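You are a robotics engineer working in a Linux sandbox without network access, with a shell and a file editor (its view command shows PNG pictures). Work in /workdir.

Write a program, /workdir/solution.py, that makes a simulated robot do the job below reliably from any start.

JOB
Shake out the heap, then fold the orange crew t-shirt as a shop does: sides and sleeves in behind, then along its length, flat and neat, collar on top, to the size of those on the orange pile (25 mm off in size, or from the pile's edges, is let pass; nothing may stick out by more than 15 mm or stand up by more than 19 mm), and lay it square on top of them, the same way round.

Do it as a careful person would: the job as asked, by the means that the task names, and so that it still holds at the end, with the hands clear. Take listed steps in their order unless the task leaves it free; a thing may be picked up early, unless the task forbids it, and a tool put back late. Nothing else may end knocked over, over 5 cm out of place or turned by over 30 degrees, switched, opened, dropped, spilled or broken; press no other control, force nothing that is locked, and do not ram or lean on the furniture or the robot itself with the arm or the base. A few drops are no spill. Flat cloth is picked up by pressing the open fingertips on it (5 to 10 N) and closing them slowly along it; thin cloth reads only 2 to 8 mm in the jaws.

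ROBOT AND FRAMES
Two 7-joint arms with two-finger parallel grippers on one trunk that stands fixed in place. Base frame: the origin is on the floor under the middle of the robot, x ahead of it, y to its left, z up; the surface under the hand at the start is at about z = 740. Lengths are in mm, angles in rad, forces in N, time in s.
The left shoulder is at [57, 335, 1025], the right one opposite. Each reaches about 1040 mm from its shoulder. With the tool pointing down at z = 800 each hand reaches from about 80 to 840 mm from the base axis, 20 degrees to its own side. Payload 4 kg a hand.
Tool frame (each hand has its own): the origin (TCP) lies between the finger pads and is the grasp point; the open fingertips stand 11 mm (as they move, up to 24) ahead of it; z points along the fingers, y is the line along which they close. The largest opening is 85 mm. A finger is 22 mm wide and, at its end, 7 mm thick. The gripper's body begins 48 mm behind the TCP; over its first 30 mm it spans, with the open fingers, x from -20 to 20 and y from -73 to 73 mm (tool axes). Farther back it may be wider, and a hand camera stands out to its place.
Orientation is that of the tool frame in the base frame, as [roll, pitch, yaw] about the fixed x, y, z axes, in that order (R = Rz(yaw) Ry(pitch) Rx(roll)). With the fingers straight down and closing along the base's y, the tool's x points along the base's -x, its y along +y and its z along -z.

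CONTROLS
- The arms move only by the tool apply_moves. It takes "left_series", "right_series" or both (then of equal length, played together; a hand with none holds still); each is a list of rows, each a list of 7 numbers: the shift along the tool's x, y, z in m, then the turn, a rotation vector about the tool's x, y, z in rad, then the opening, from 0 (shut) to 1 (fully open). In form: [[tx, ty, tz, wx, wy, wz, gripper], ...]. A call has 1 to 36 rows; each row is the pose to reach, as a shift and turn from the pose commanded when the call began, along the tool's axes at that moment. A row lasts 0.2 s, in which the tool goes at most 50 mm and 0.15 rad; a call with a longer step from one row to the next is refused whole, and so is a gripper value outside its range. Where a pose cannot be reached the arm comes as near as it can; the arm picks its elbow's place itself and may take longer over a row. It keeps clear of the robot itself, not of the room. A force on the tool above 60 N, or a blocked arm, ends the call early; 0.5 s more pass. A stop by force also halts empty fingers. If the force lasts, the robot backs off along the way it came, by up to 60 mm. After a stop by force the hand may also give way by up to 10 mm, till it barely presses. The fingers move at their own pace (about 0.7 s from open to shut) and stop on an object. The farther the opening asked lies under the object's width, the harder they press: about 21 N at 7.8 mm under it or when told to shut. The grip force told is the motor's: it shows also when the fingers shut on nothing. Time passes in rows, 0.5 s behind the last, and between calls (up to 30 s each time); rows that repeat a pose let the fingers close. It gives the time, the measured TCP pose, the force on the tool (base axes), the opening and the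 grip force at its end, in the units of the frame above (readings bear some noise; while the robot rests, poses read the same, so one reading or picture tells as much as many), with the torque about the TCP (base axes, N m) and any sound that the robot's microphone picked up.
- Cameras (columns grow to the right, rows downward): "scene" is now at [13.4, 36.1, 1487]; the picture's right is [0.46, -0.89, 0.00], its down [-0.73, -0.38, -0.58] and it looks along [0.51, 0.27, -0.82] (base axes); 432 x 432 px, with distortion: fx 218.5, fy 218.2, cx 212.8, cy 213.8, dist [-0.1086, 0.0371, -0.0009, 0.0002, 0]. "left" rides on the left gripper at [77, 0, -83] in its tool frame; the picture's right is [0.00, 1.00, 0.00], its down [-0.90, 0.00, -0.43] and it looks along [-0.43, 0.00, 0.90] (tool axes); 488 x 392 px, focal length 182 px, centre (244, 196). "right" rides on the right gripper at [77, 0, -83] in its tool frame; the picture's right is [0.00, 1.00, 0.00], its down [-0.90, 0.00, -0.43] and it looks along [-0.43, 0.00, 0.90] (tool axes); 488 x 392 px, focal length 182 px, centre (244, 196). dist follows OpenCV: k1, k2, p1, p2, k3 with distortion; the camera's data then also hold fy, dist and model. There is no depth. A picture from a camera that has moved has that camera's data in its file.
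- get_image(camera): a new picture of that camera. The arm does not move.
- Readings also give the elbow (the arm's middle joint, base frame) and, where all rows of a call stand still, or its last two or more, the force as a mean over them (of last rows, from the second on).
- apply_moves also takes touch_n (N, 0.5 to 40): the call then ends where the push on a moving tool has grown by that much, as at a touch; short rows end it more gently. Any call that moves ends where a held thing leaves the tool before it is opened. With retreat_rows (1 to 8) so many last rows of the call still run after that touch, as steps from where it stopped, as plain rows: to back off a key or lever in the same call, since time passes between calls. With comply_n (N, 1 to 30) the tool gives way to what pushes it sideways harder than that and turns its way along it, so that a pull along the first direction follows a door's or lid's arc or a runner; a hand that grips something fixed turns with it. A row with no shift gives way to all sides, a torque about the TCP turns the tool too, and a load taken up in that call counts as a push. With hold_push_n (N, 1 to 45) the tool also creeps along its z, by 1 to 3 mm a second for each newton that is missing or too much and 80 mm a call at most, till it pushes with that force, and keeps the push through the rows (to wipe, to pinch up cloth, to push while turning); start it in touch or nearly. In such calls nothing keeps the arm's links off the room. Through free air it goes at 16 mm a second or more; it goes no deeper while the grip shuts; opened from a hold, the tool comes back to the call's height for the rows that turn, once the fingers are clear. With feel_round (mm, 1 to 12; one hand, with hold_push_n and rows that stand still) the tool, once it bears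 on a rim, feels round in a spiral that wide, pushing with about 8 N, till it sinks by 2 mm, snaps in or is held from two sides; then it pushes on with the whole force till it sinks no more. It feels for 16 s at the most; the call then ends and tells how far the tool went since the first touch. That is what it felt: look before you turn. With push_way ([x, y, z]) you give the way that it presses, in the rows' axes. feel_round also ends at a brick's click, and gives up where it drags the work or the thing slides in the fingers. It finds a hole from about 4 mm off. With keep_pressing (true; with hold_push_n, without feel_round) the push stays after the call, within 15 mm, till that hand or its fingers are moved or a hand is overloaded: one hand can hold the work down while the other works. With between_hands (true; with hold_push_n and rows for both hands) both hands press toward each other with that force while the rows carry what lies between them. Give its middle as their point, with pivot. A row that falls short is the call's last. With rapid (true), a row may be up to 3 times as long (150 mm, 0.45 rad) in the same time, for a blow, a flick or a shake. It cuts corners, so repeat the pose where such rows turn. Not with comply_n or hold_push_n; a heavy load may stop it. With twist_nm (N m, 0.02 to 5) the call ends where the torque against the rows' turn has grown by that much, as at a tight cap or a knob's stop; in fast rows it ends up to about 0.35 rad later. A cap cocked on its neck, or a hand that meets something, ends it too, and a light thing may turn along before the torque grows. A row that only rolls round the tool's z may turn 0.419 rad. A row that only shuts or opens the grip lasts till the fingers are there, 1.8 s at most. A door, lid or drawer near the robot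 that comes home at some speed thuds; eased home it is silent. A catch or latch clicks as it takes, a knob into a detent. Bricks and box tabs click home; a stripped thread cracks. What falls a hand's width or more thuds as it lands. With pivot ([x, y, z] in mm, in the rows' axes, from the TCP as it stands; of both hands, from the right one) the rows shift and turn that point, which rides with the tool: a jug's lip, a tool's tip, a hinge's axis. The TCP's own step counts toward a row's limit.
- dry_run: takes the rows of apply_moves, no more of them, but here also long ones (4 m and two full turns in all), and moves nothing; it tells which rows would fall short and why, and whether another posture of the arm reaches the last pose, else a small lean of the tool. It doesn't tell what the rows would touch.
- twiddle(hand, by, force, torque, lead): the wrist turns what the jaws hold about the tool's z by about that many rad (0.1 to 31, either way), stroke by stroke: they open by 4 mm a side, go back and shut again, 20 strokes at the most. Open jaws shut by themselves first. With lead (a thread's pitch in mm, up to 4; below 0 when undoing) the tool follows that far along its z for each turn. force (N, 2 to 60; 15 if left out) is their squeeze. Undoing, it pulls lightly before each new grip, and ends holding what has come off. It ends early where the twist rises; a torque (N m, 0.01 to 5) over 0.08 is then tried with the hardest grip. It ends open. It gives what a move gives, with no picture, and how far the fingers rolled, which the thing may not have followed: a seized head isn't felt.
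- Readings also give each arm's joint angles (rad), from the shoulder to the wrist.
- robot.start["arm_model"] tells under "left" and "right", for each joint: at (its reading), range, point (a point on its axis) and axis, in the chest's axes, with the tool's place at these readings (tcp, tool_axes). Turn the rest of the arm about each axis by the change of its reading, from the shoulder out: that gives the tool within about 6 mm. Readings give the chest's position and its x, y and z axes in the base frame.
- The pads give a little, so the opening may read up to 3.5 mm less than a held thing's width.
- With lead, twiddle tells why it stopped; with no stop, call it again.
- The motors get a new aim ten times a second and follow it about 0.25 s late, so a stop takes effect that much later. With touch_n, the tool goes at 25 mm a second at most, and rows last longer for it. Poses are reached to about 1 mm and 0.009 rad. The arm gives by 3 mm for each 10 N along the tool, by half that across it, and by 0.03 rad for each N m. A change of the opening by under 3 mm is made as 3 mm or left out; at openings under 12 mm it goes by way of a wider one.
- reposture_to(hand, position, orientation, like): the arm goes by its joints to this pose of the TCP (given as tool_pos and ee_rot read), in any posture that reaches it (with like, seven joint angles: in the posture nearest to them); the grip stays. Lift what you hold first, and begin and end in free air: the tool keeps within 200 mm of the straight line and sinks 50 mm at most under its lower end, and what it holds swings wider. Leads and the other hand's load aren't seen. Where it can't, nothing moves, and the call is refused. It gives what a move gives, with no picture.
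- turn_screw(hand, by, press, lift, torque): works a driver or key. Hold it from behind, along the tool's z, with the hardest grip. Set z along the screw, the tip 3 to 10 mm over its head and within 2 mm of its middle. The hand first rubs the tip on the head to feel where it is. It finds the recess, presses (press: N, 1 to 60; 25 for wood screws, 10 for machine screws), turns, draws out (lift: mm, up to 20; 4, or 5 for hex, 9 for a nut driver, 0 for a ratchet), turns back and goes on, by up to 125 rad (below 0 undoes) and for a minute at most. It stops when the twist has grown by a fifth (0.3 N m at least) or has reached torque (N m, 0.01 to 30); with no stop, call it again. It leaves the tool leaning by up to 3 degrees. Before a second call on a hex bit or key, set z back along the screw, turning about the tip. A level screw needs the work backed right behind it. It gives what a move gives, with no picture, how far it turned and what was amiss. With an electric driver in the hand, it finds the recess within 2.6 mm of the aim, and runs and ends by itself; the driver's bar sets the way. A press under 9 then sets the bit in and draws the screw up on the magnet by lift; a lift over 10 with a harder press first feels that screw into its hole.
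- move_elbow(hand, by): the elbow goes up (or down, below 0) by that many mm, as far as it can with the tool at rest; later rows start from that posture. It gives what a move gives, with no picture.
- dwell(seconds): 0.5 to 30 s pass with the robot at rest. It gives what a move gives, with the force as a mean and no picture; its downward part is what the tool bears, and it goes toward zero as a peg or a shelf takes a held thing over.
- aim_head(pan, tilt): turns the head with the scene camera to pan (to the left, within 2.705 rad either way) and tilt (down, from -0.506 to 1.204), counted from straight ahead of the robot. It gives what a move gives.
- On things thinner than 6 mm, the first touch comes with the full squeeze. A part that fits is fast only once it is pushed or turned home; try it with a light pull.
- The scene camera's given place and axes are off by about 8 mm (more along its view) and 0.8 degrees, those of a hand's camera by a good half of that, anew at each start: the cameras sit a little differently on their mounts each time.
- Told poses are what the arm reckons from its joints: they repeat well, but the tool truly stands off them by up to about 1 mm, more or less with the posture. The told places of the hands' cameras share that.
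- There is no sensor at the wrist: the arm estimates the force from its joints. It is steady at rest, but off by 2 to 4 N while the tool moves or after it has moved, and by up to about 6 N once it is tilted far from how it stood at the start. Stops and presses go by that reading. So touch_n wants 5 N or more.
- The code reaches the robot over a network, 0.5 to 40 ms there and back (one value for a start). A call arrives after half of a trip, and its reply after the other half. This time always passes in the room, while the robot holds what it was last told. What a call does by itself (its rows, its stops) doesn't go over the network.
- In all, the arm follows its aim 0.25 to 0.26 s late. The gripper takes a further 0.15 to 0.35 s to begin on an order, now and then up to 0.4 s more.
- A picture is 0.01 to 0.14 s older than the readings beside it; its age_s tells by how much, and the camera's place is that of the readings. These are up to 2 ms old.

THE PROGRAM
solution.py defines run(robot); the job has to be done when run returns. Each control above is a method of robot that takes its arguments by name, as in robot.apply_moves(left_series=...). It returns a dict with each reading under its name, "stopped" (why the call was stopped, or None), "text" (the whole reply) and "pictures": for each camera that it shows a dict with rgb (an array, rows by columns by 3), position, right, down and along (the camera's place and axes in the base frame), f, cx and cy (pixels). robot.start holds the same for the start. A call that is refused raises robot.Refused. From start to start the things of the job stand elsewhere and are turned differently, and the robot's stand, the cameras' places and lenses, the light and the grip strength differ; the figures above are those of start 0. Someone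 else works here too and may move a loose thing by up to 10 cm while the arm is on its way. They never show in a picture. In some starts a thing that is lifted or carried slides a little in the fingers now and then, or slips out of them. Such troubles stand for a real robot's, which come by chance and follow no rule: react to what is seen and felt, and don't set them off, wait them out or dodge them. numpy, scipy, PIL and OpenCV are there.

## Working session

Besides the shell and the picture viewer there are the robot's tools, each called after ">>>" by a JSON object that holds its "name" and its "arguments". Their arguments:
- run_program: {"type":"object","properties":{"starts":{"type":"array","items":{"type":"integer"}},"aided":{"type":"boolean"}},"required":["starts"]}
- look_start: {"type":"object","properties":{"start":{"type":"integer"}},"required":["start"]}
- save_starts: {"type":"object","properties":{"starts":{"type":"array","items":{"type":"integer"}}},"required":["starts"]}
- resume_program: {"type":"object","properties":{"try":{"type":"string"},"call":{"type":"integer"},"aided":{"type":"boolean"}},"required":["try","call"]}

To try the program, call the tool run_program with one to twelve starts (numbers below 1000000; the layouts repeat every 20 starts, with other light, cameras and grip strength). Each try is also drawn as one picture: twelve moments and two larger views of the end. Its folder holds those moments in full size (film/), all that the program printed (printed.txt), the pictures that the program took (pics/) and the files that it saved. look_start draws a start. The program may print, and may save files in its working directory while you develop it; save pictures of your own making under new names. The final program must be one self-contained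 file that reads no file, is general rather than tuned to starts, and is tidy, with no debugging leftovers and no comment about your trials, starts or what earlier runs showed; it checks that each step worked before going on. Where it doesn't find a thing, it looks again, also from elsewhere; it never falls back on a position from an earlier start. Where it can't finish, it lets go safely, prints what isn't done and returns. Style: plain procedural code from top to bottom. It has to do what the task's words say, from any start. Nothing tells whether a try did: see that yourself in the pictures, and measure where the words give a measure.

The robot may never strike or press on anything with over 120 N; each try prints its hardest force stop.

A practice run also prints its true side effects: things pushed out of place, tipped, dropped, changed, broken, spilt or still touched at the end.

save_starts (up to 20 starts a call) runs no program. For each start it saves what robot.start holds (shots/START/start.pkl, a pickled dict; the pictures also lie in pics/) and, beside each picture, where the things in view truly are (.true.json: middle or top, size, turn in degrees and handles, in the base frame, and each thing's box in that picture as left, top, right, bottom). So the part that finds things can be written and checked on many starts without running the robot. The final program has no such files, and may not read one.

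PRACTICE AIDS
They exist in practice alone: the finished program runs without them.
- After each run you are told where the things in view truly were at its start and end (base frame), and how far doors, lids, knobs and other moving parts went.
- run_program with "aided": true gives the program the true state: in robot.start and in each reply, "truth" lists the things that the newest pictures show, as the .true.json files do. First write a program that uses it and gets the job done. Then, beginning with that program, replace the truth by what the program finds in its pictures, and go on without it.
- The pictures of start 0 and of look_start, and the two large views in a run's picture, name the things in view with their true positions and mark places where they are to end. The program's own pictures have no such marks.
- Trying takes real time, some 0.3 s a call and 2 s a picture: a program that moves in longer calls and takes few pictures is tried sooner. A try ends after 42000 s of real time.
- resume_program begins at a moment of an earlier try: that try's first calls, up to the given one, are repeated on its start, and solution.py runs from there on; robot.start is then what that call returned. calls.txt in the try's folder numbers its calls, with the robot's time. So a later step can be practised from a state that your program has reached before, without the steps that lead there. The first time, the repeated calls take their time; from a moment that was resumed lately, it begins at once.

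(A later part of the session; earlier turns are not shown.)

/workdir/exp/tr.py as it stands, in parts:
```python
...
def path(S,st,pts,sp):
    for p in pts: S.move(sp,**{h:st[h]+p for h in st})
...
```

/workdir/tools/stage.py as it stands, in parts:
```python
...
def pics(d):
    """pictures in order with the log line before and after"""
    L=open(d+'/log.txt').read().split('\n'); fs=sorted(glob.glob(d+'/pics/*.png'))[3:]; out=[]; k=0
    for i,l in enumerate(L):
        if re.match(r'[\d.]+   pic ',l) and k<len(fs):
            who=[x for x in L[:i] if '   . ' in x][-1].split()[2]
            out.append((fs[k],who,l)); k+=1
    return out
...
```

View /workdir/view/e1.png

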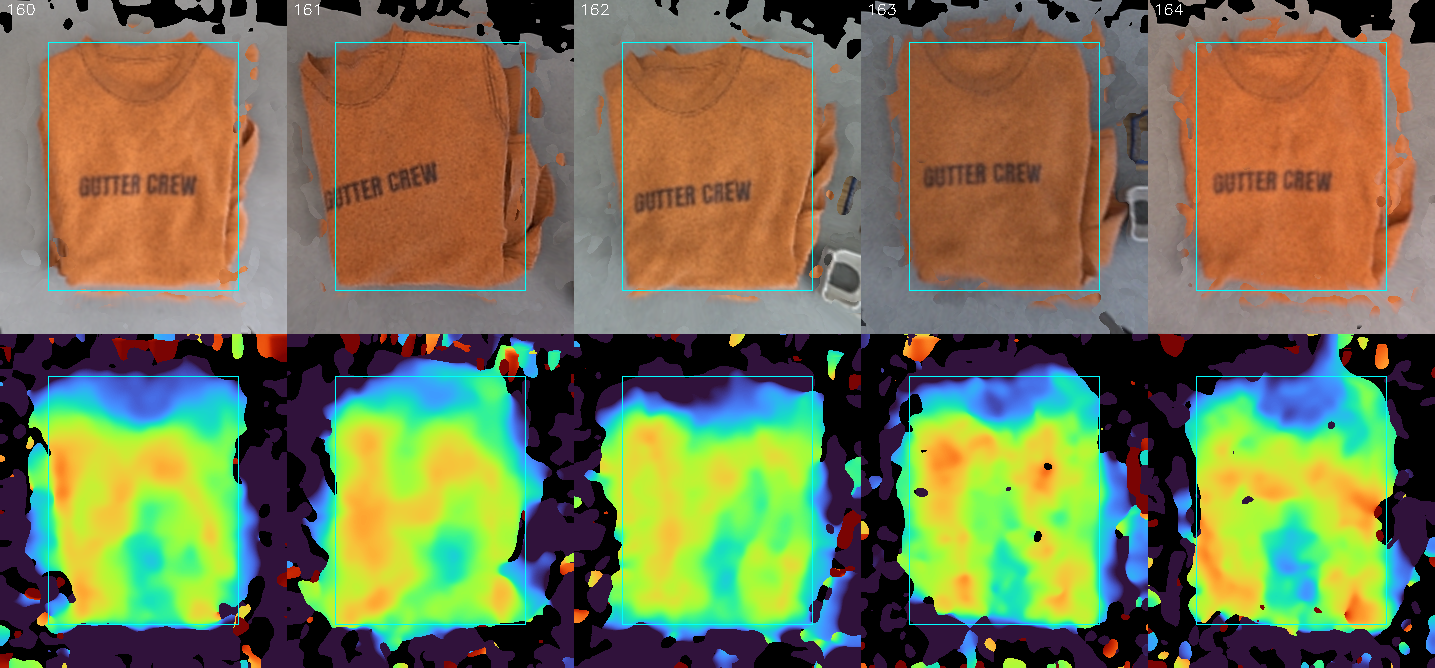

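View /workdir/view/e2.png

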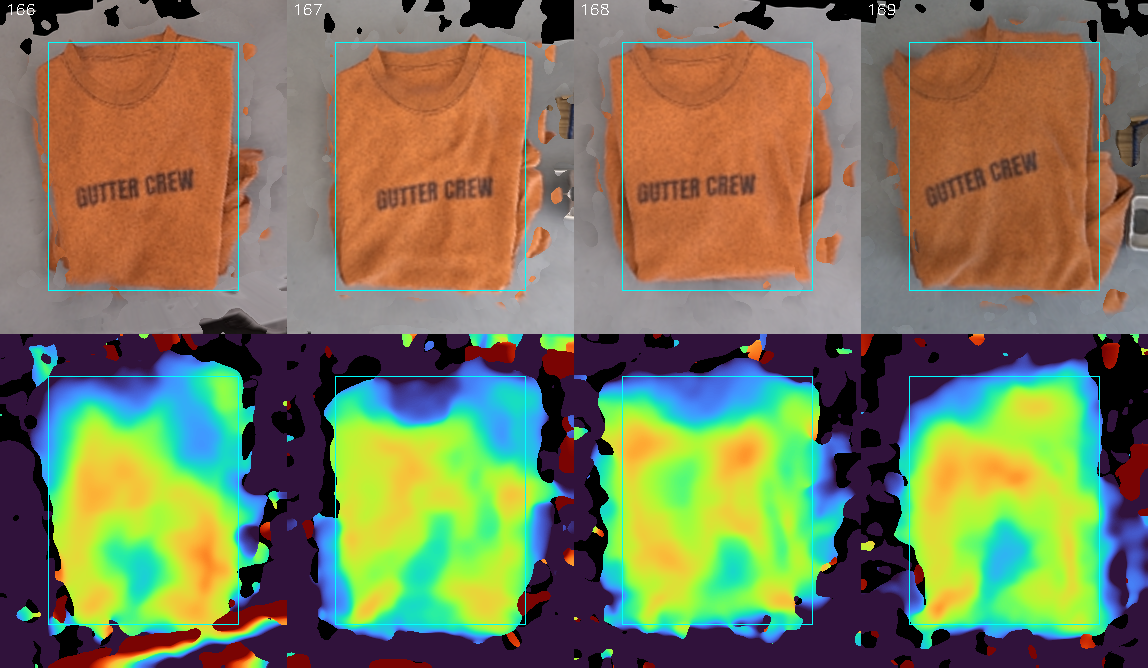

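```bash
cd /workdir && for k in 166 167 168 169 170 171; do echo "== $k K=$((k%12))"; grep -v "^[0-9.]*   \." runs/014_start$k/log.txt | grep -v " pic " | grep -v "follow\|faint\| head \| lay$\|over pile\|hang \|trail\|score=3\|pile {\|heights" | cut -c1-200; grep "pic right" runs/014_start$k/log.txt | grep -o "top_z=[0-9][0-9]*" | tr '\n' ' '; echo; done
```

```text
== 166 K=10
11.2 pinch {right=[525,330]} 50
29.1 pinch {left=[544,210]} 50
39.9 span 650 720 719
42.6 depth 462
56.8 FIT {score=1198 origin=[932,281] angle=1.70 ink=0.00 face=None area=194 neck=0.90 sh=[0.89,0.81] sl=[0.01,0.88] side=[0.00,0.95] hem=[0.00,0.39]}
56.8 crease [-0.87,238] 22 [-273,574]
56.8 flap 227 480
56.8 pinch {left=[445,445]} 25
67.8 short {left=[-4.24,0.03] right=[10,-0.07]} [-6.05,-4.81,-5.80,-7.94,-10,-14,-14,-13,nan,nan,nan,nan,nan,nan,13]
69.6 short {left=[4.18,0.05] right=[2.11,-0.03]} [3.45,2.68,1.68,-0.89,-4.78,-7.36,-9,-12,nan,nan,nan,nan,nan,4.76,3.16]
76.5 FIT {score=1198 origin=[933,256] angle=1.67 ink=0.00 face=None area=232 neck=0.86 sh=[0.29,0.83] sl=[0.00,0.96] side=[0.00,0.98] hem=[0.00,0.82]}
76.5 side {right=[346,510] left=[220,22]} [130,18,22,25,32,38,45,46,43,41,34,29,16,14,9] [34,12]
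76.5 pinch {left=[888,472] right=[390,547]} 38
87.7 short {left=[-6.73,0.02] right=[0.28,0.02]} [-13,-6.44,-3.17,-0.48,-0.58,-1.79,-3.07,-5.12,-3.55,-3.94,-3.30,-0.84,2.60,3.56,2.14]
93.1 strip [[-92,-95,-87,-85,-101,-118,-127],[141,145,143,137,134,135,133]] 1.03 677
93.1 pinch {left=[894,384] right=[890,175]} 44
104.8 short {left=[28,0.00] right=[32,-0.03]} [29,30,28,26,26,24,24,29,34,37]
107.6 short {left=[-5.07,-0.04] right=[7.32,-0.07]} [-4.49,-2.15,-4.98,-7.00,-4.43,-0.45,0.03,2.85,12,13]
117.7 strip [[-131,-129,-135,-140,-143,-144,-131],[124,120,140,140,137,135,134]] 333 683
117.7 packet 100 [344,332] 345
117.7 pinch {left=[550,337] right=[595,141]} 64
141.2 bumps [[-1.50,10,12],[-44,8.00,9],[-76,-91,7.96],[36,29,7.08]]
149.1 bumps [[-84,-94,9],[-126,-91,9],[12,77,7.17],[-42,-100,7.13]]
150.3 END 9 [16,34,29,22]
top_z=820 top_z=820 top_z=817 top_z=817 top_z=817 
== 167 K=11
14.0 pinch {right=[514,336]} 50
31.7 pinch {left=[542,209]} 50
43.6 span 650 720 721
46.6 depth 446
59.1 FIT {score=1353 origin=[909,271] angle=1.67 ink=0.00 face=None area=202 neck=0.90 sh=[0.91,0.89] sl=[0.24,0.95] side=[0.00,0.96] hem=[0.00,0.35]}
59.1 crease [-0.92,249] 21 [-282,542]
59.1 flap 224 482
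59.1 pinch {left=[425,445]} 25
64.7 pinch {left=[431,440]} 30
72.1 SETBACK a move was stopped: stopped in row 8 (left hand): the held thing left the tool; the commanded pose is now the measured one
86.5 pinch {left=[581,277]} 50
97.3 span 650 720 721
100.0 depth 454
114.2 FIT {score=1278 origin=[916,267] angle=1.66 ink=0.00 face=None area=202 neck=0.85 sh=[0.96,0.70] sl=[0.21,0.92] side=[0.00,0.94] hem=[0.00,0.30]}
114.2 crease [-1.01,270] 22 [-284,545]
114.2 flap 223 485
114.2 pinch {left=[431,446]} 25
126.0 short {left=[-10,0.03] right=[-0.57,-0.05]} [-24,-10,-12,-14,-16,-18,-23,nan,nan,nan,nan,nan,nan,2.52,2.28]
131.9 FIT {score=1278 origin=[912,259] angle=1.65 ink=0.00 face=None area=227 neck=0.83 sh=[0.34,0.68] sl=[0.00,0.93] side=[0.00,0.94] hem=[0.00,0.42]}
131.9 side {right=[349,515] left=[216,38]} [256,8,13,19,27,33,42,47,43,40,37,29,21,12,9] [66,11]
131.9 pinch {left=[858,472] right=[372,568]} 38
142.1 short {left=[16,-0.01] right=[13,0.03]} [nan,15,11,18,19,15,12,9,7.10,6.48,8,12,17,20,17]
144.6 short {left=[-4.49,0.05] right=[4.36,0.02]} [nan,-7.67,-1.17,6.60,7.67,8,4.37,1.58,-0.85,0.13,1.60,3.57,7.08,9,7.87]
149.9 strip [[-89,-89,-82,-80,-91,-108,-122],[170,174,175,164,156,154,148]] 15 672
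149.9 pinch {left=[864,406] right=[854,186]} 60
161.2 short {left=[21,0.01] right=[19,0.01]} [21,21,21,21,18,18,20,19,22,nan]
164.0 short {left=[6.95,0.02] right=[5.66,-0.00]} [7.20,6.81,8,7.19,5.04,0.71,0.76,4.25,7.75,9]
174.5 strip [[-137,-145,-150,-155,-155,-149,-136],[131,138,143,150,156,157,150]] 332 681
174.5 packet 108 [338,331] 344
174.5 pinch {left=[541,375] right=[575,162]} 64
203.2 bumps [[9,-118,16],[21,-78,12],[-33,-118,11],[55,-53,8]]
213.3 bumps [[-165,96,8],[44,32,6.81],[81,51,6.78],[3.00,46,6.74]]
214.6 END 8 [18,31,21,17]
top_z=828 top_z=828 top_z=817 top_z=817 top_z=817 
== 168 K=0
11.0 pinch {right=[388,120]} 50
28.0 pinch {left=[572,263]} 50
39.6 span 623 720 719
42.3 depth 438
57.8 FIT {score=1365 origin=[923,258] angle=1.72 ink=0.00 face=None area=206 neck=0.92 sh=[0.95,0.97] sl=[0.23,0.96] side=[0.00,0.89] hem=[0.00,0.27]}
57.8 crease [-1.02,262] 11 [-240,567]
57.8 flap 216 485
57.8 pinch {left=[429,401]} 25
70.1 short {left=[-0.77,-0.06] right=[14,0.00]} [-3.74,0.93,4.57,7.45,10,11,14,16,nan,nan,nan,nan,nan,nan,13]
71.9 short {left=[-0.51,-0.05] right=[3.28,0.02]} [-3.04,0.51,2.97,6.89,9,9,10,9,nan,nan,nan,nan,nan,nan,2.49]
77.5 FIT {score=1365 origin=[917,248] angle=1.71 ink=0.00 face=None area=264 neck=0.92 sh=[0.49,0.81] sl=[0.00,0.92] side=[0.00,0.97] hem=[0.00,0.79]}
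77.5 side {right=[347,506] left=[226,20]} [0.25,-2.45,-6.88,-9,-9,-10,-12,-14,-15,-15,-17,-20,-16,-13,-9] [-8,-21]
77.5 pinch {left=[867,469] right=[369,523]} 38
87.6 short {left=[4.13,-0.04] right=[-3.37,0.01]} [2.89,4.68,1.86,-4.66,-3.87,-3.93,-5.30,-7.96,-7.26,-5.80,-3.96,-3.17,-3.44,-1.62,-2.19]
93.0 strip [[-122,-135,-142,-150,-155,-157,-149],[94,98,94,91,91,92,91]] -5.46 686
93.0 pinch {left=[876,330] right=[917,149]} 44
103.0 short {left=[20,0.08] right=[6.49,0.06]} [21,21,20,19,15,8,2.21,4.97,8,9]
105.8 short {left=[7.50,0.05] right=[1.95,0.01]} [11,10,7.91,3.84,-1.04,-2.56,0.26,1.04,2.98,4.68]
113.7 strip [[-138,-150,-159,-163,-162,-159,-157],[130,133,142,150,148,140,135]] 316 661
113.7 packet 117 [314,326] 342
113.7 pinch {left=[570,293] right=[599,62]} 64
137.4 bumps [[58,-29,12],[-94,67,10],[19,-13,10],[-59,118,10]]
150.3 bumps [[69,-42,11],[84,118,9],[-150,-118,9],[-78,85,6.77]]
152.2 END 11 [0.86,35,21,35]
top_z=816 top_z=816 top_z=812 top_z=812 top_z=812 
== 169 K=1
10.4 pinch {right=[515,330]} 50
28.9 pinch {left=[538,215]} 50
39.8 span 650 720 718
42.2 depth 430
55.3 FIT {score=1334 origin=[905,265] angle=1.68 ink=0.00 face=None area=202 neck=0.84 sh=[0.92,0.92] sl=[0.27,0.92] side=[0.00,0.88] hem=[0.00,0.40]}
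55.3 crease [-0.88,240] 22 [-270,540]
55.3 flap 231 485
55.3 pinch {left=[415,441]} 25
63.4 pinch {left=[415,441]} 20
70.1 SETBACK a move was stopped: stopped in row 9 (left hand): the held thing left the tool; the commanded pose is now the measured one
84.7 pinch {left=[572,268]} 50
96.5 span 650 720 718
98.8 depth 466
112.4 FIT {score=1169 origin=[907,281] angle=1.71 ink=0.00 face=None area=197 neck=0.80 sh=[0.94,0.73] sl=[0.18,0.81] side=[0.00,0.88] hem=[0.00,0.34]}
112.4 crease [-0.85,239] 29 [-267,553]
112.4 flap 232 472
112.4 pinch {left=[424,443]} 25
117.8 pinch {left=[430,438]} 30
128.8 short {left=[-1.43,0.04] right=[15,-0.07]} [-6.89,-1.32,-3.16,-6.70,-7.37,-12,-15,-18,nan,nan,nan,nan,nan,17,18]
130.7 short {left=[-0.13,0.05] right=[1.87,-0.04]} [-5.15,-0.75,-1.88,-6.12,-8,-14,-18,nan,nan,nan,nan,nan,nan,4.98,4.91]
136.7 FIT {score=1169 origin=[902,267] angle=1.70 ink=0.00 face=None area=230 neck=0.80 sh=[0.28,0.72] sl=[0.00,0.92] side=[0.00,0.93] hem=[0.00,0.75]}
136.7 side {right=[349,515] left=[221,23]} [181,13,17,23,30,33,43,49,50,47,38,36,21,17,10] [45,15]
136.7 pinch {left=[852,484] right=[348,550]} 38
146.1 short {left=[3.53,-0.00] right=[0.76,0.02]} [nan,1.81,5.01,4.75,4.58,3.11,-0.26,-3.46,-3.85,-3.82,-1.75,0.85,3.43,2.59,1.92]
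151.7 strip [[-102,-100,-91,-77,-98,-119,-134],[162,162,155,150,136,135,126]] 0.46 682
151.7 pinch {left=[861,410] right=[859,185]} 60
164.2 short {left=[19,0.01] right=[21,-0.02]} [21,21,19,19,18,14,10,19,21,24]
167.2 short {left=[-0.02,0.02] right=[5.30,-0.05]} [3.13,2.52,0.07,-3.72,-10,-11,-9,2.00,5.32,15]
177.6 strip [[-142,-151,-157,-161,-161,-151,-132],[126,130,136,137,139,140,131]] 330 683
177.6 packet 117 [337,328] 349
177.6 pinch {left=[524,358] right=[582,131]} 64
187.2 pinch {right=[575,134]} 78
194.4 pinch {right=[567,138]} 95
218.5 bumps [[-108,-100,17],[-165,-118,15],[-45,-91,15],[-4.50,-79,11]]
228.3 bumps [[-165,101,10],[35,-16,9],[33,89,9],[48,24,9]]
229.4 END 10 [16,53,31,33]
top_z=824 top_z=824 top_z=816 top_z=816 top_z=816 
== 170 K=2
12.1 pinch {right=[529,327]} 50
27.0 pinch {left=[526,193]} 50
38.0 span 650 720 719
40.9 depth 426
53.5 FIT {score=1181 origin=[934,249] angle=1.58 ink=0.00 face=None area=181 neck=0.78 sh=[0.94,0.94] sl=[0.20,0.89] side=[0.00,0.59] hem=[0.00,0.00]}
53.5 crease [-1.03,323] 68 [-302,544]
66.7 pinch {left=[561,237]} 50
79.0 span 650 720 719
82.8 depth 446
96.9 FIT {score=1089 origin=[921,281] angle=1.63 ink=0.00 face=None area=206 neck=0.64 sh=[0.99,0.71] sl=[0.22,0.68] side=[0.00,0.91] hem=[0.00,0.32]}
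96.9 crease [-0.98,248] 5.42 [-314,541]
96.9 flap 198 467
96.9 pinch {left=[461,451]} 25
104.1 pinch {left=[467,446]} 30
114.5 short {left=[1.51,-0.01] right=[14,-0.04]} [-1.62,2.25,3.34,3.34,2.66,1.46,nan,nan,nan,nan,nan,nan,nan,12,21]
116.2 short {left=[1.51,-0.00] right=[-3.14,-0.04]} [-0.32,2.13,2.56,1.71,-0.07,nan,nan,nan,nan,nan,nan,nan,-7.26,-3.64,5.58]
123.2 FIT {score=1089 origin=[928,254] angle=1.62 ink=0.00 face=None area=230 neck=0.84 sh=[0.30,0.82] sl=[0.00,0.73] side=[0.00,0.89] hem=[0.00,0.74]}
123.2 side {right=[347,498] left=[222,26]} [110,21,25,30,34,38,43,48,53,53,40,36,35,35,22] [36,35]
123.2 pinch {left=[891,475] right=[414,577]} 38
135.0 short {left=[-21,0.02] right=[-14,0.06]} [nan,-21,-19,-17,nan,nan,nan,nan,-22,-20,-19,-16,-12,-10,-3.19]
138.0 short {left=[2.48,-0.01] right=[-5.04,0.01]} [nan,0.89,3.39,nan,nan,nan,nan,nan,nan,-6.72,-6.36,-4.92,-3.65,-5.33,-3.46]
143.3 strip [[-86,-87,-86,-84,-91,-99,-115],[152,160,161,156,152,160,158]] 1.75 675
143.3 pinch {left=[896,391] right=[888,183]} 44
153.7 short {left=[33,0.04] right=[24,0.04]} [35,32,32,31,30,29,26,26,nan,nan]
156.5 short {left=[0.45,0.02] right=[-1.67,0.01]} [2.49,1.22,-0.43,-2.68,-3.34,-0.74,-0.49,-2.25,0.51,nan]
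166.4 SETBACK a hand could not get to its place

== 171 K=3
11.9 pinch {right=[517,331]} 50
29.6 pinch {left=[531,219]} 50
40.5 span 650 720 719
43.0 depth 462
55.0 FIT {score=1290 origin=[907,270] angle=1.69 ink=0.00 face=None area=204 neck=0.83 sh=[0.92,0.81] sl=[0.24,0.91] side=[0.00,0.91] hem=[0.00,0.38]}
55.0 crease [-0.90,238] 16 [-270,545]
55.0 flap 226 480
55.0 pinch {left=[421,437]} 25
66.5 short {left=[1.89,0.08] right=[13,-0.09]} [-34,2.55,-1.69,-11,-17,-17,-15,-16,nan,nan,nan,nan,nan,19,18]
68.3 short {left=[1.95,0.04] right=[1.91,-0.03]} [-3.70,2.35,0.11,-4.28,-6.16,-7.93,-12,nan,nan,nan,nan,nan,-9,6.42,7.27]
75.3 FIT {score=1290 origin=[906,262] angle=1.68 ink=0.00 face=None area=233 neck=0.81 sh=[0.18,0.82] sl=[0.00,0.94] side=[0.00,0.97] hem=[0.00,0.83]}
75.3 side {right=[344,512] left=[219,16]} [220,12,14,19,27,27,31,35,38,38,35,31,20,18,14] [36,17]
75.3 pinch {left=[867,478] right=[360,550]} 38
86.2 short {left=[-8,0.01] right=[-1.40,0.05]} [-11,-7.63,-7.88,-5.65,-6.46,-6.50,-7.84,-9,-10,-9,-6.76,-3.76,0.68,3.31,3.40]
91.6 strip [[-98,-100,-101,-103,-123,-141,-149],[135,140,139,133,118,119,111]] 10 689
91.6 pinch {left=[855,376] right=[866,187]} 60
97.2 SETBACK a move was stopped: stopped in row 2 (left hand): the held thing left the tool; the commanded pose is now the measured one
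```

```bash
cd /workdir && python3 tools/stage.py s1 4 "look<fold" left 0 180 1020 20 720 1.9 746 runs/014_*; python3 tools/stage.py s2 6 "look<fold" left 1 180 1020 20 480 1.7 748 runs/014_*; python3 tools/stage.py s3 4 "picture_from_above<lift" right 0 200 680 -30 470 1.1 758 runs/014_*
```

```text
(no output)
```

View /workdir/view/s1.png

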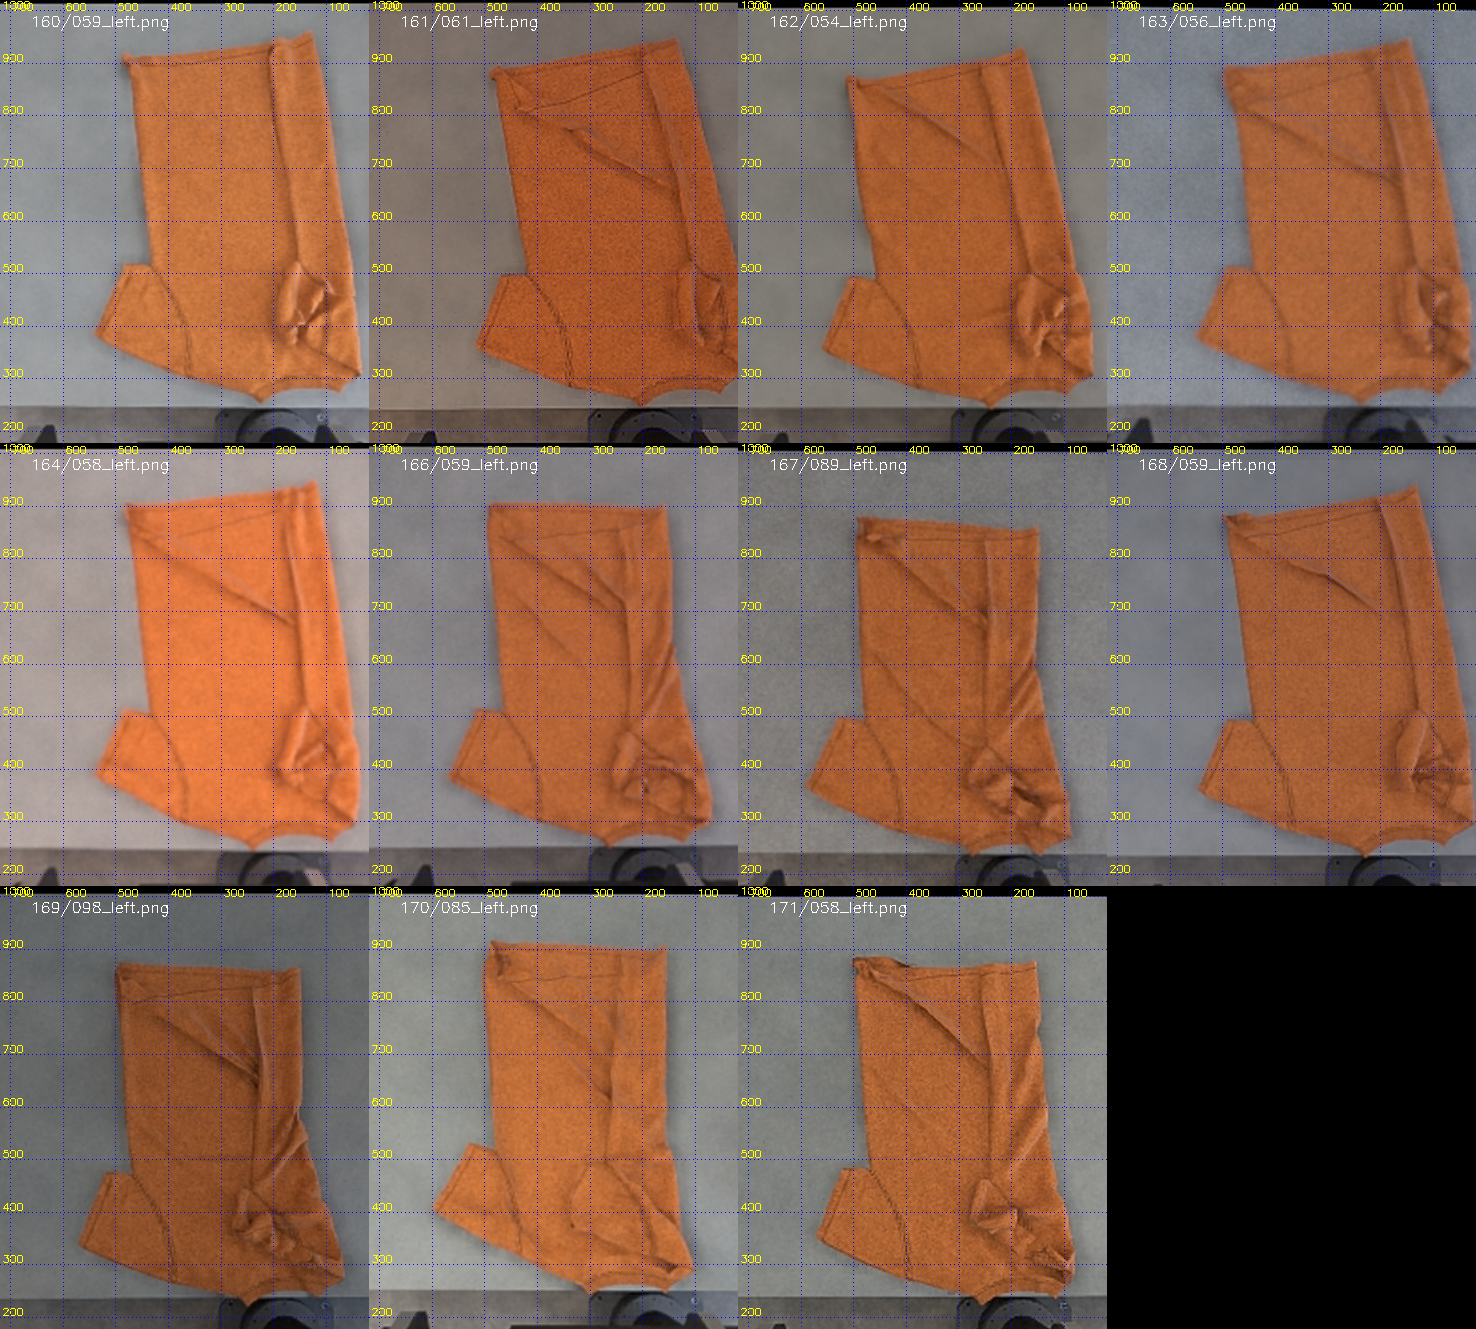

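View /workdir/view/s2.png

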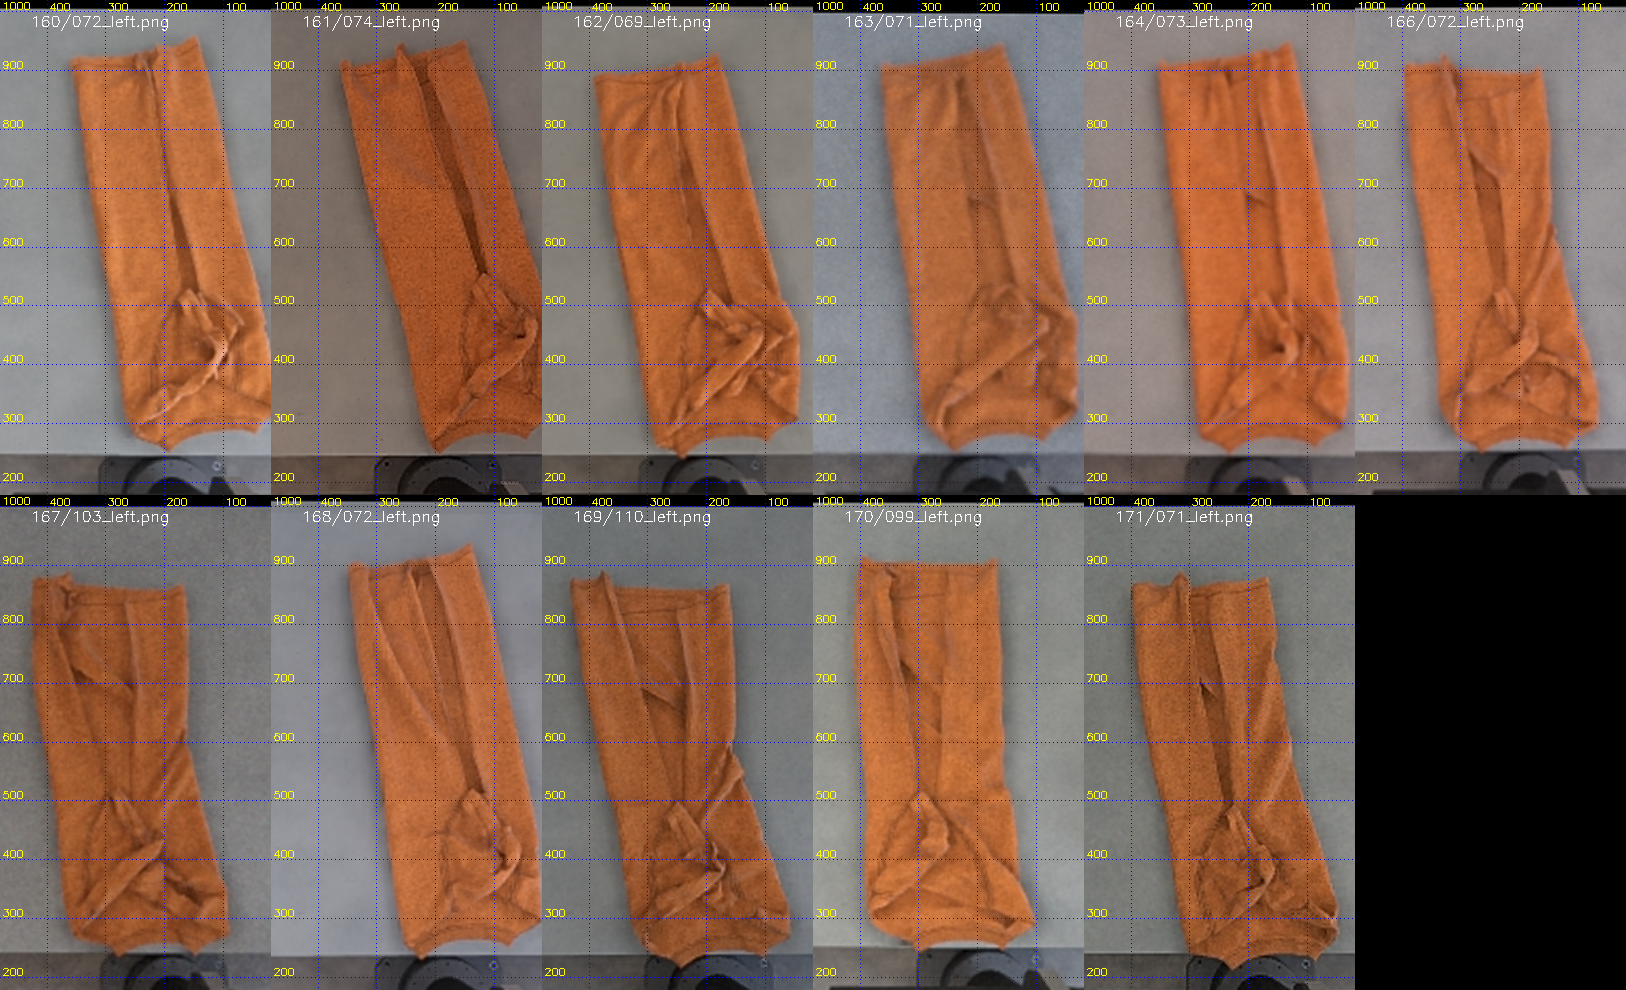

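View /workdir/view/s3.png

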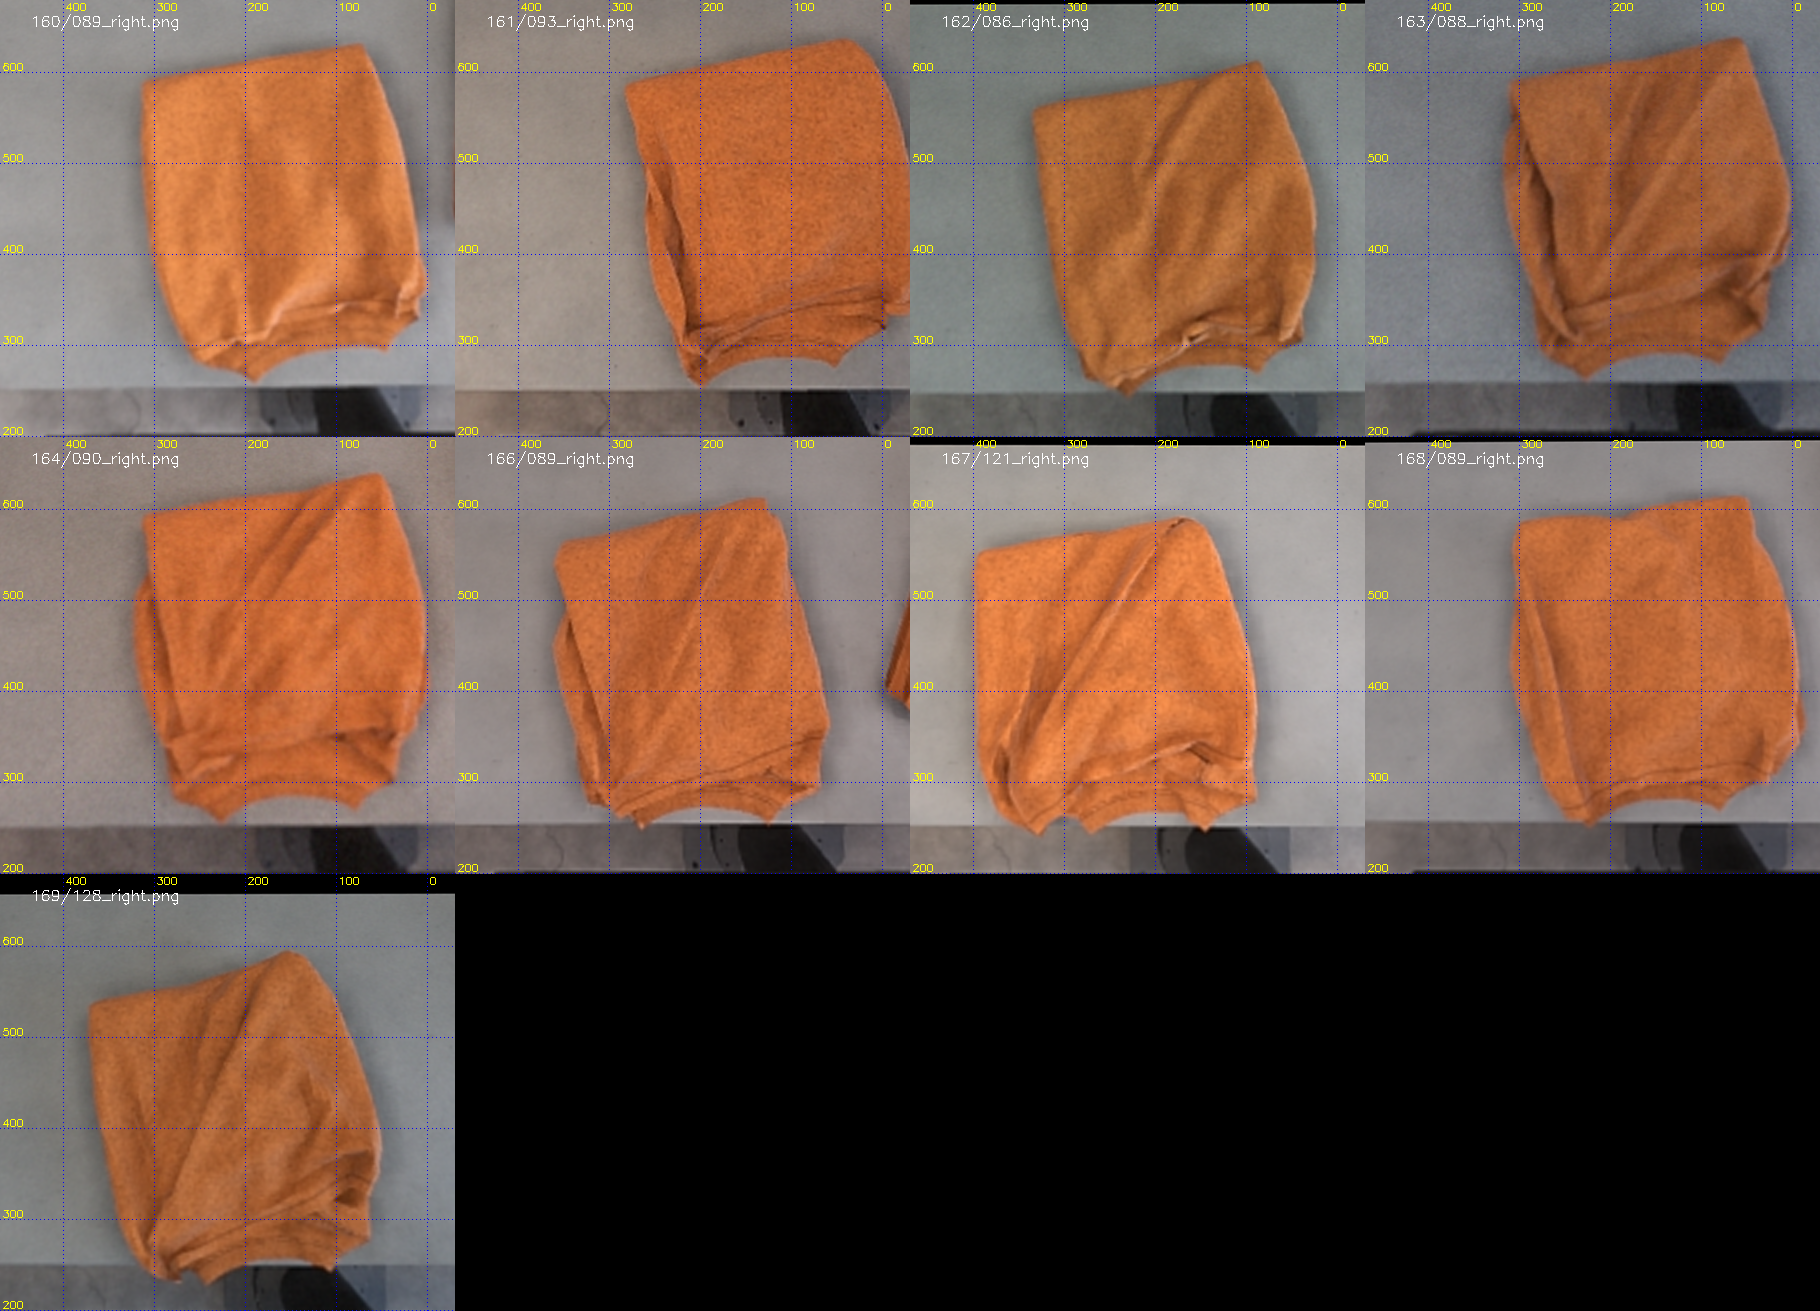

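```bash
cd /workdir && cat tools/crop.py; python3 - <<'E'
import sys; sys.path[:0]=['tools']
from stage import pics
for f,w,l in pics('runs/014_start160'): print(f.split('/')[-1],w,l.split()[0])
E
ls runs/014_start160/film; grep "   \. " runs/014_start160/log.txt | awk '{print $1,$3,$NF}' | tr '\n' ';'
```

```text
"""crop.py NAME COLS WHO CAM IDX c0 c1 r0 r1 scale DIR... : raw crops"""
import sys,re,os; sys.path[:0]=['/workdir/tools']
import numpy as np, cv2, vz
from stage import pics
n,c,who,cam,idx=sys.argv[1],int(sys.argv[2]),sys.argv[3],sys.argv[4],int(sys.argv[5]); c0,c1,r0,r1=map(int,sys.argv[6:10]); s=float(sys.argv[10]); ims=[]
for d in sys.argv[11:]:
    if not os.path.exists(d+'/film.png'): continue
    f=[f for f,w,l in pics(d) if re.search(who,w) and f.endswith(cam+'.png')]
    if not -len(f)<=idx<len(f): continue
    f=f[idx]; im=cv2.resize(vz.load(f)['rgb'][r0:r1,c0:c1],None,fx=s,fy=s,interpolation=cv2.INTER_CUBIC)
    cv2.putText(im,f.split('start')[-1].replace('/pics',''),(4,14),0,.5,(255,255,0)); ims.append(im)
while len(ims)%c: ims.append(ims[0]*0)
vz.save(np.vstack([np.hstack(ims[i:i+c]) for i in range(0,len(ims),c)]),n)
005_right.png picture_from_above<find_pile 7.0
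007_right.png picture_from_above<find_pile 8.0
010_left.png look<shake_out 10.5
011_right.png look<shake_out 10.5
020_scene.png shake<take_lowest_point 25.9
022_left.png take_lowest_point<lay_from_far_ends 29.3
033_scene.png raise_between<lay_from_far_ends 46.4
035_scene.png lay_down<lay_from_far_ends 48.8
041_left.png look<shake_out 59.0
042_scene.png look<shake_out 59.0
049_scene.png swing_over<open_flap 70.0
050_scene.png swing_over<open_flap 70.0
052_scene.png swing_over<fold_over 73.3
054_scene.png swing_over<fold_over 75.6
059_left.png look<fold_and_lay 81.5
060_right.png look<fold_and_lay 81.5
065_scene.png press_and_shut<pinch 90.1
067_scene.png swing_over<fold_over 93.4
072_left.png look<fold_and_lay 99.2
073_right.png look<fold_and_lay 99.2
078_scene.png press_and_shut<pinch 106.2
080_scene.png swing_over<fold_over 109.9
082_scene.png swing_over<fold_over 112.7
087_right.png picture_from_above<find_pile 118.7
089_right.png picture_from_above<lift_onto_pile 121.3
097_scene.png lift_onto_pile<fold_and_lay 134.2
103_right.png picture_from_above<bumps_on_pile 144.1
105_right.png picture_from_above<bumps_on_pile 145.4
111_right.png picture_from_above<bumps_on_pile 156.7
113_right.png picture_from_above<bumps_on_pile 157.9
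116_right.png picture_from_above<overhang 159.2
118_left.png finale<fold_and_lay 161.9
00_0s.png
01_17s.png
02_31s.png
03_49s.png
04_65s.png
05_70s.png
06_81s.png
07_93s.png
08_106s.png
09_127s.png
10_142s.png
11_162s.png
3.9 begin<run t7;7.0 picture_from_above<find_pile t13;8.0 picture_from_above<find_pile t16;10.5 look<shake_out t22;13.0 take_with<take_anywhere t29;15.3 press_and_shut<pinch t88;16.9 press_and_shut<pinch t161;18.2 press_and_shut<pinch t258;21.0 take_lowest_point<lay_from_far_ends t446;25.9 shake<take_lowest_point t748;29.3 take_lowest_point<lay_from_far_ends t927;31.3 take_lowest_point<lay_from_far_ends t1018;33.5 press_and_shut<pinch t1123;35.2 press_and_shut<pinch t1225;37.0 press_and_shut<pinch t1333;40.9 raise_between<lay_from_far_ends t1547;43.7 raise_between<lay_from_far_ends t1671;46.4 raise_between<lay_from_far_ends t1792;48.8 lay_down<lay_from_far_ends t1907;52.1 lay_down<lay_from_far_ends t2120;52.8 spread_out<lay_down t2170;55.7 spread_out<lay_down t2327;59.0 look<shake_out t2479;63.4 press_and_shut<pinch t2676;64.8 press_and_shut<pinch t2759;66.6 press_and_shut<pinch t2874;70.0 swing_over<open_flap t3184;73.3 swing_over<fold_over t3690;75.6 swing_over<fold_over t4013;76.4 fold_over<fold_right_side t4145;78.1 let_go<fold_over t4366;81.5 look<fold_and_lay t4443;85.7 press_and_shut<pinch t4577;88.0 press_and_shut<pinch t4829;90.1 press_and_shut<pinch t5048;93.4 swing_over<fold_over t5423;94.2 fold_over<fold_left_side t5548;96.1 let_go<fold_over t5779;99.2 look<fold_and_lay t5794;103.0 press_and_shut<pinch t5848;104.9 press_and_shut<pinch t6047;106.2 press_and_shut<pinch t6195;109.9 swing_over<fold_over t6672;112.7 swing_over<fold_over t7011;113.4 fold_over<fold_length t7088;115.5 let_go<fold_over t7252;118.7 picture_from_above<find_pile t7261;121.3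 picture_from_above<lift_onto_pile t7268;124.5 press_and_shut<pinch t7316;126.7 press_and_shut<pinch t7591;128.0 press_and_shut<pinch t7789;131.0 lift_onto_pile<fold_and_lay t8017;134.2 lift_onto_pile<fold_and_lay t8220;137.9 lift_onto_pile<fold_and_lay t8489;140.3 let_go<lift_onto_pile t8600;141.9 lift_onto_pile<fold_and_lay t8603;144.1 picture_from_above<bumps_on_pile t8608;145.4 picture_from_above<bumps_on_pile t8612;147.0 pat_flat<fold_and_lay t8617;150.9 pat_flat<fold_and_lay t8729;154.6 pat_flat<fold_and_lay t8829;156.7 picture_from_above<bumps_on_pile t8833;157.9 picture_from_above<bumps_on_pile t8837;159.2 picture_from_above<overhang t8841;161.9 finale<fold_and_lay t8848;
```

```bash
cd /workdir && python3 tools/crop.py h1 5 "^lift_onto" scene 0 200 400 40 300 1.8 runs/014_*; python3 tools/crop.py h2 5 "finale" left 0 100 420 40 260 1.15 runs/014_*
```

```text
(no output)
```

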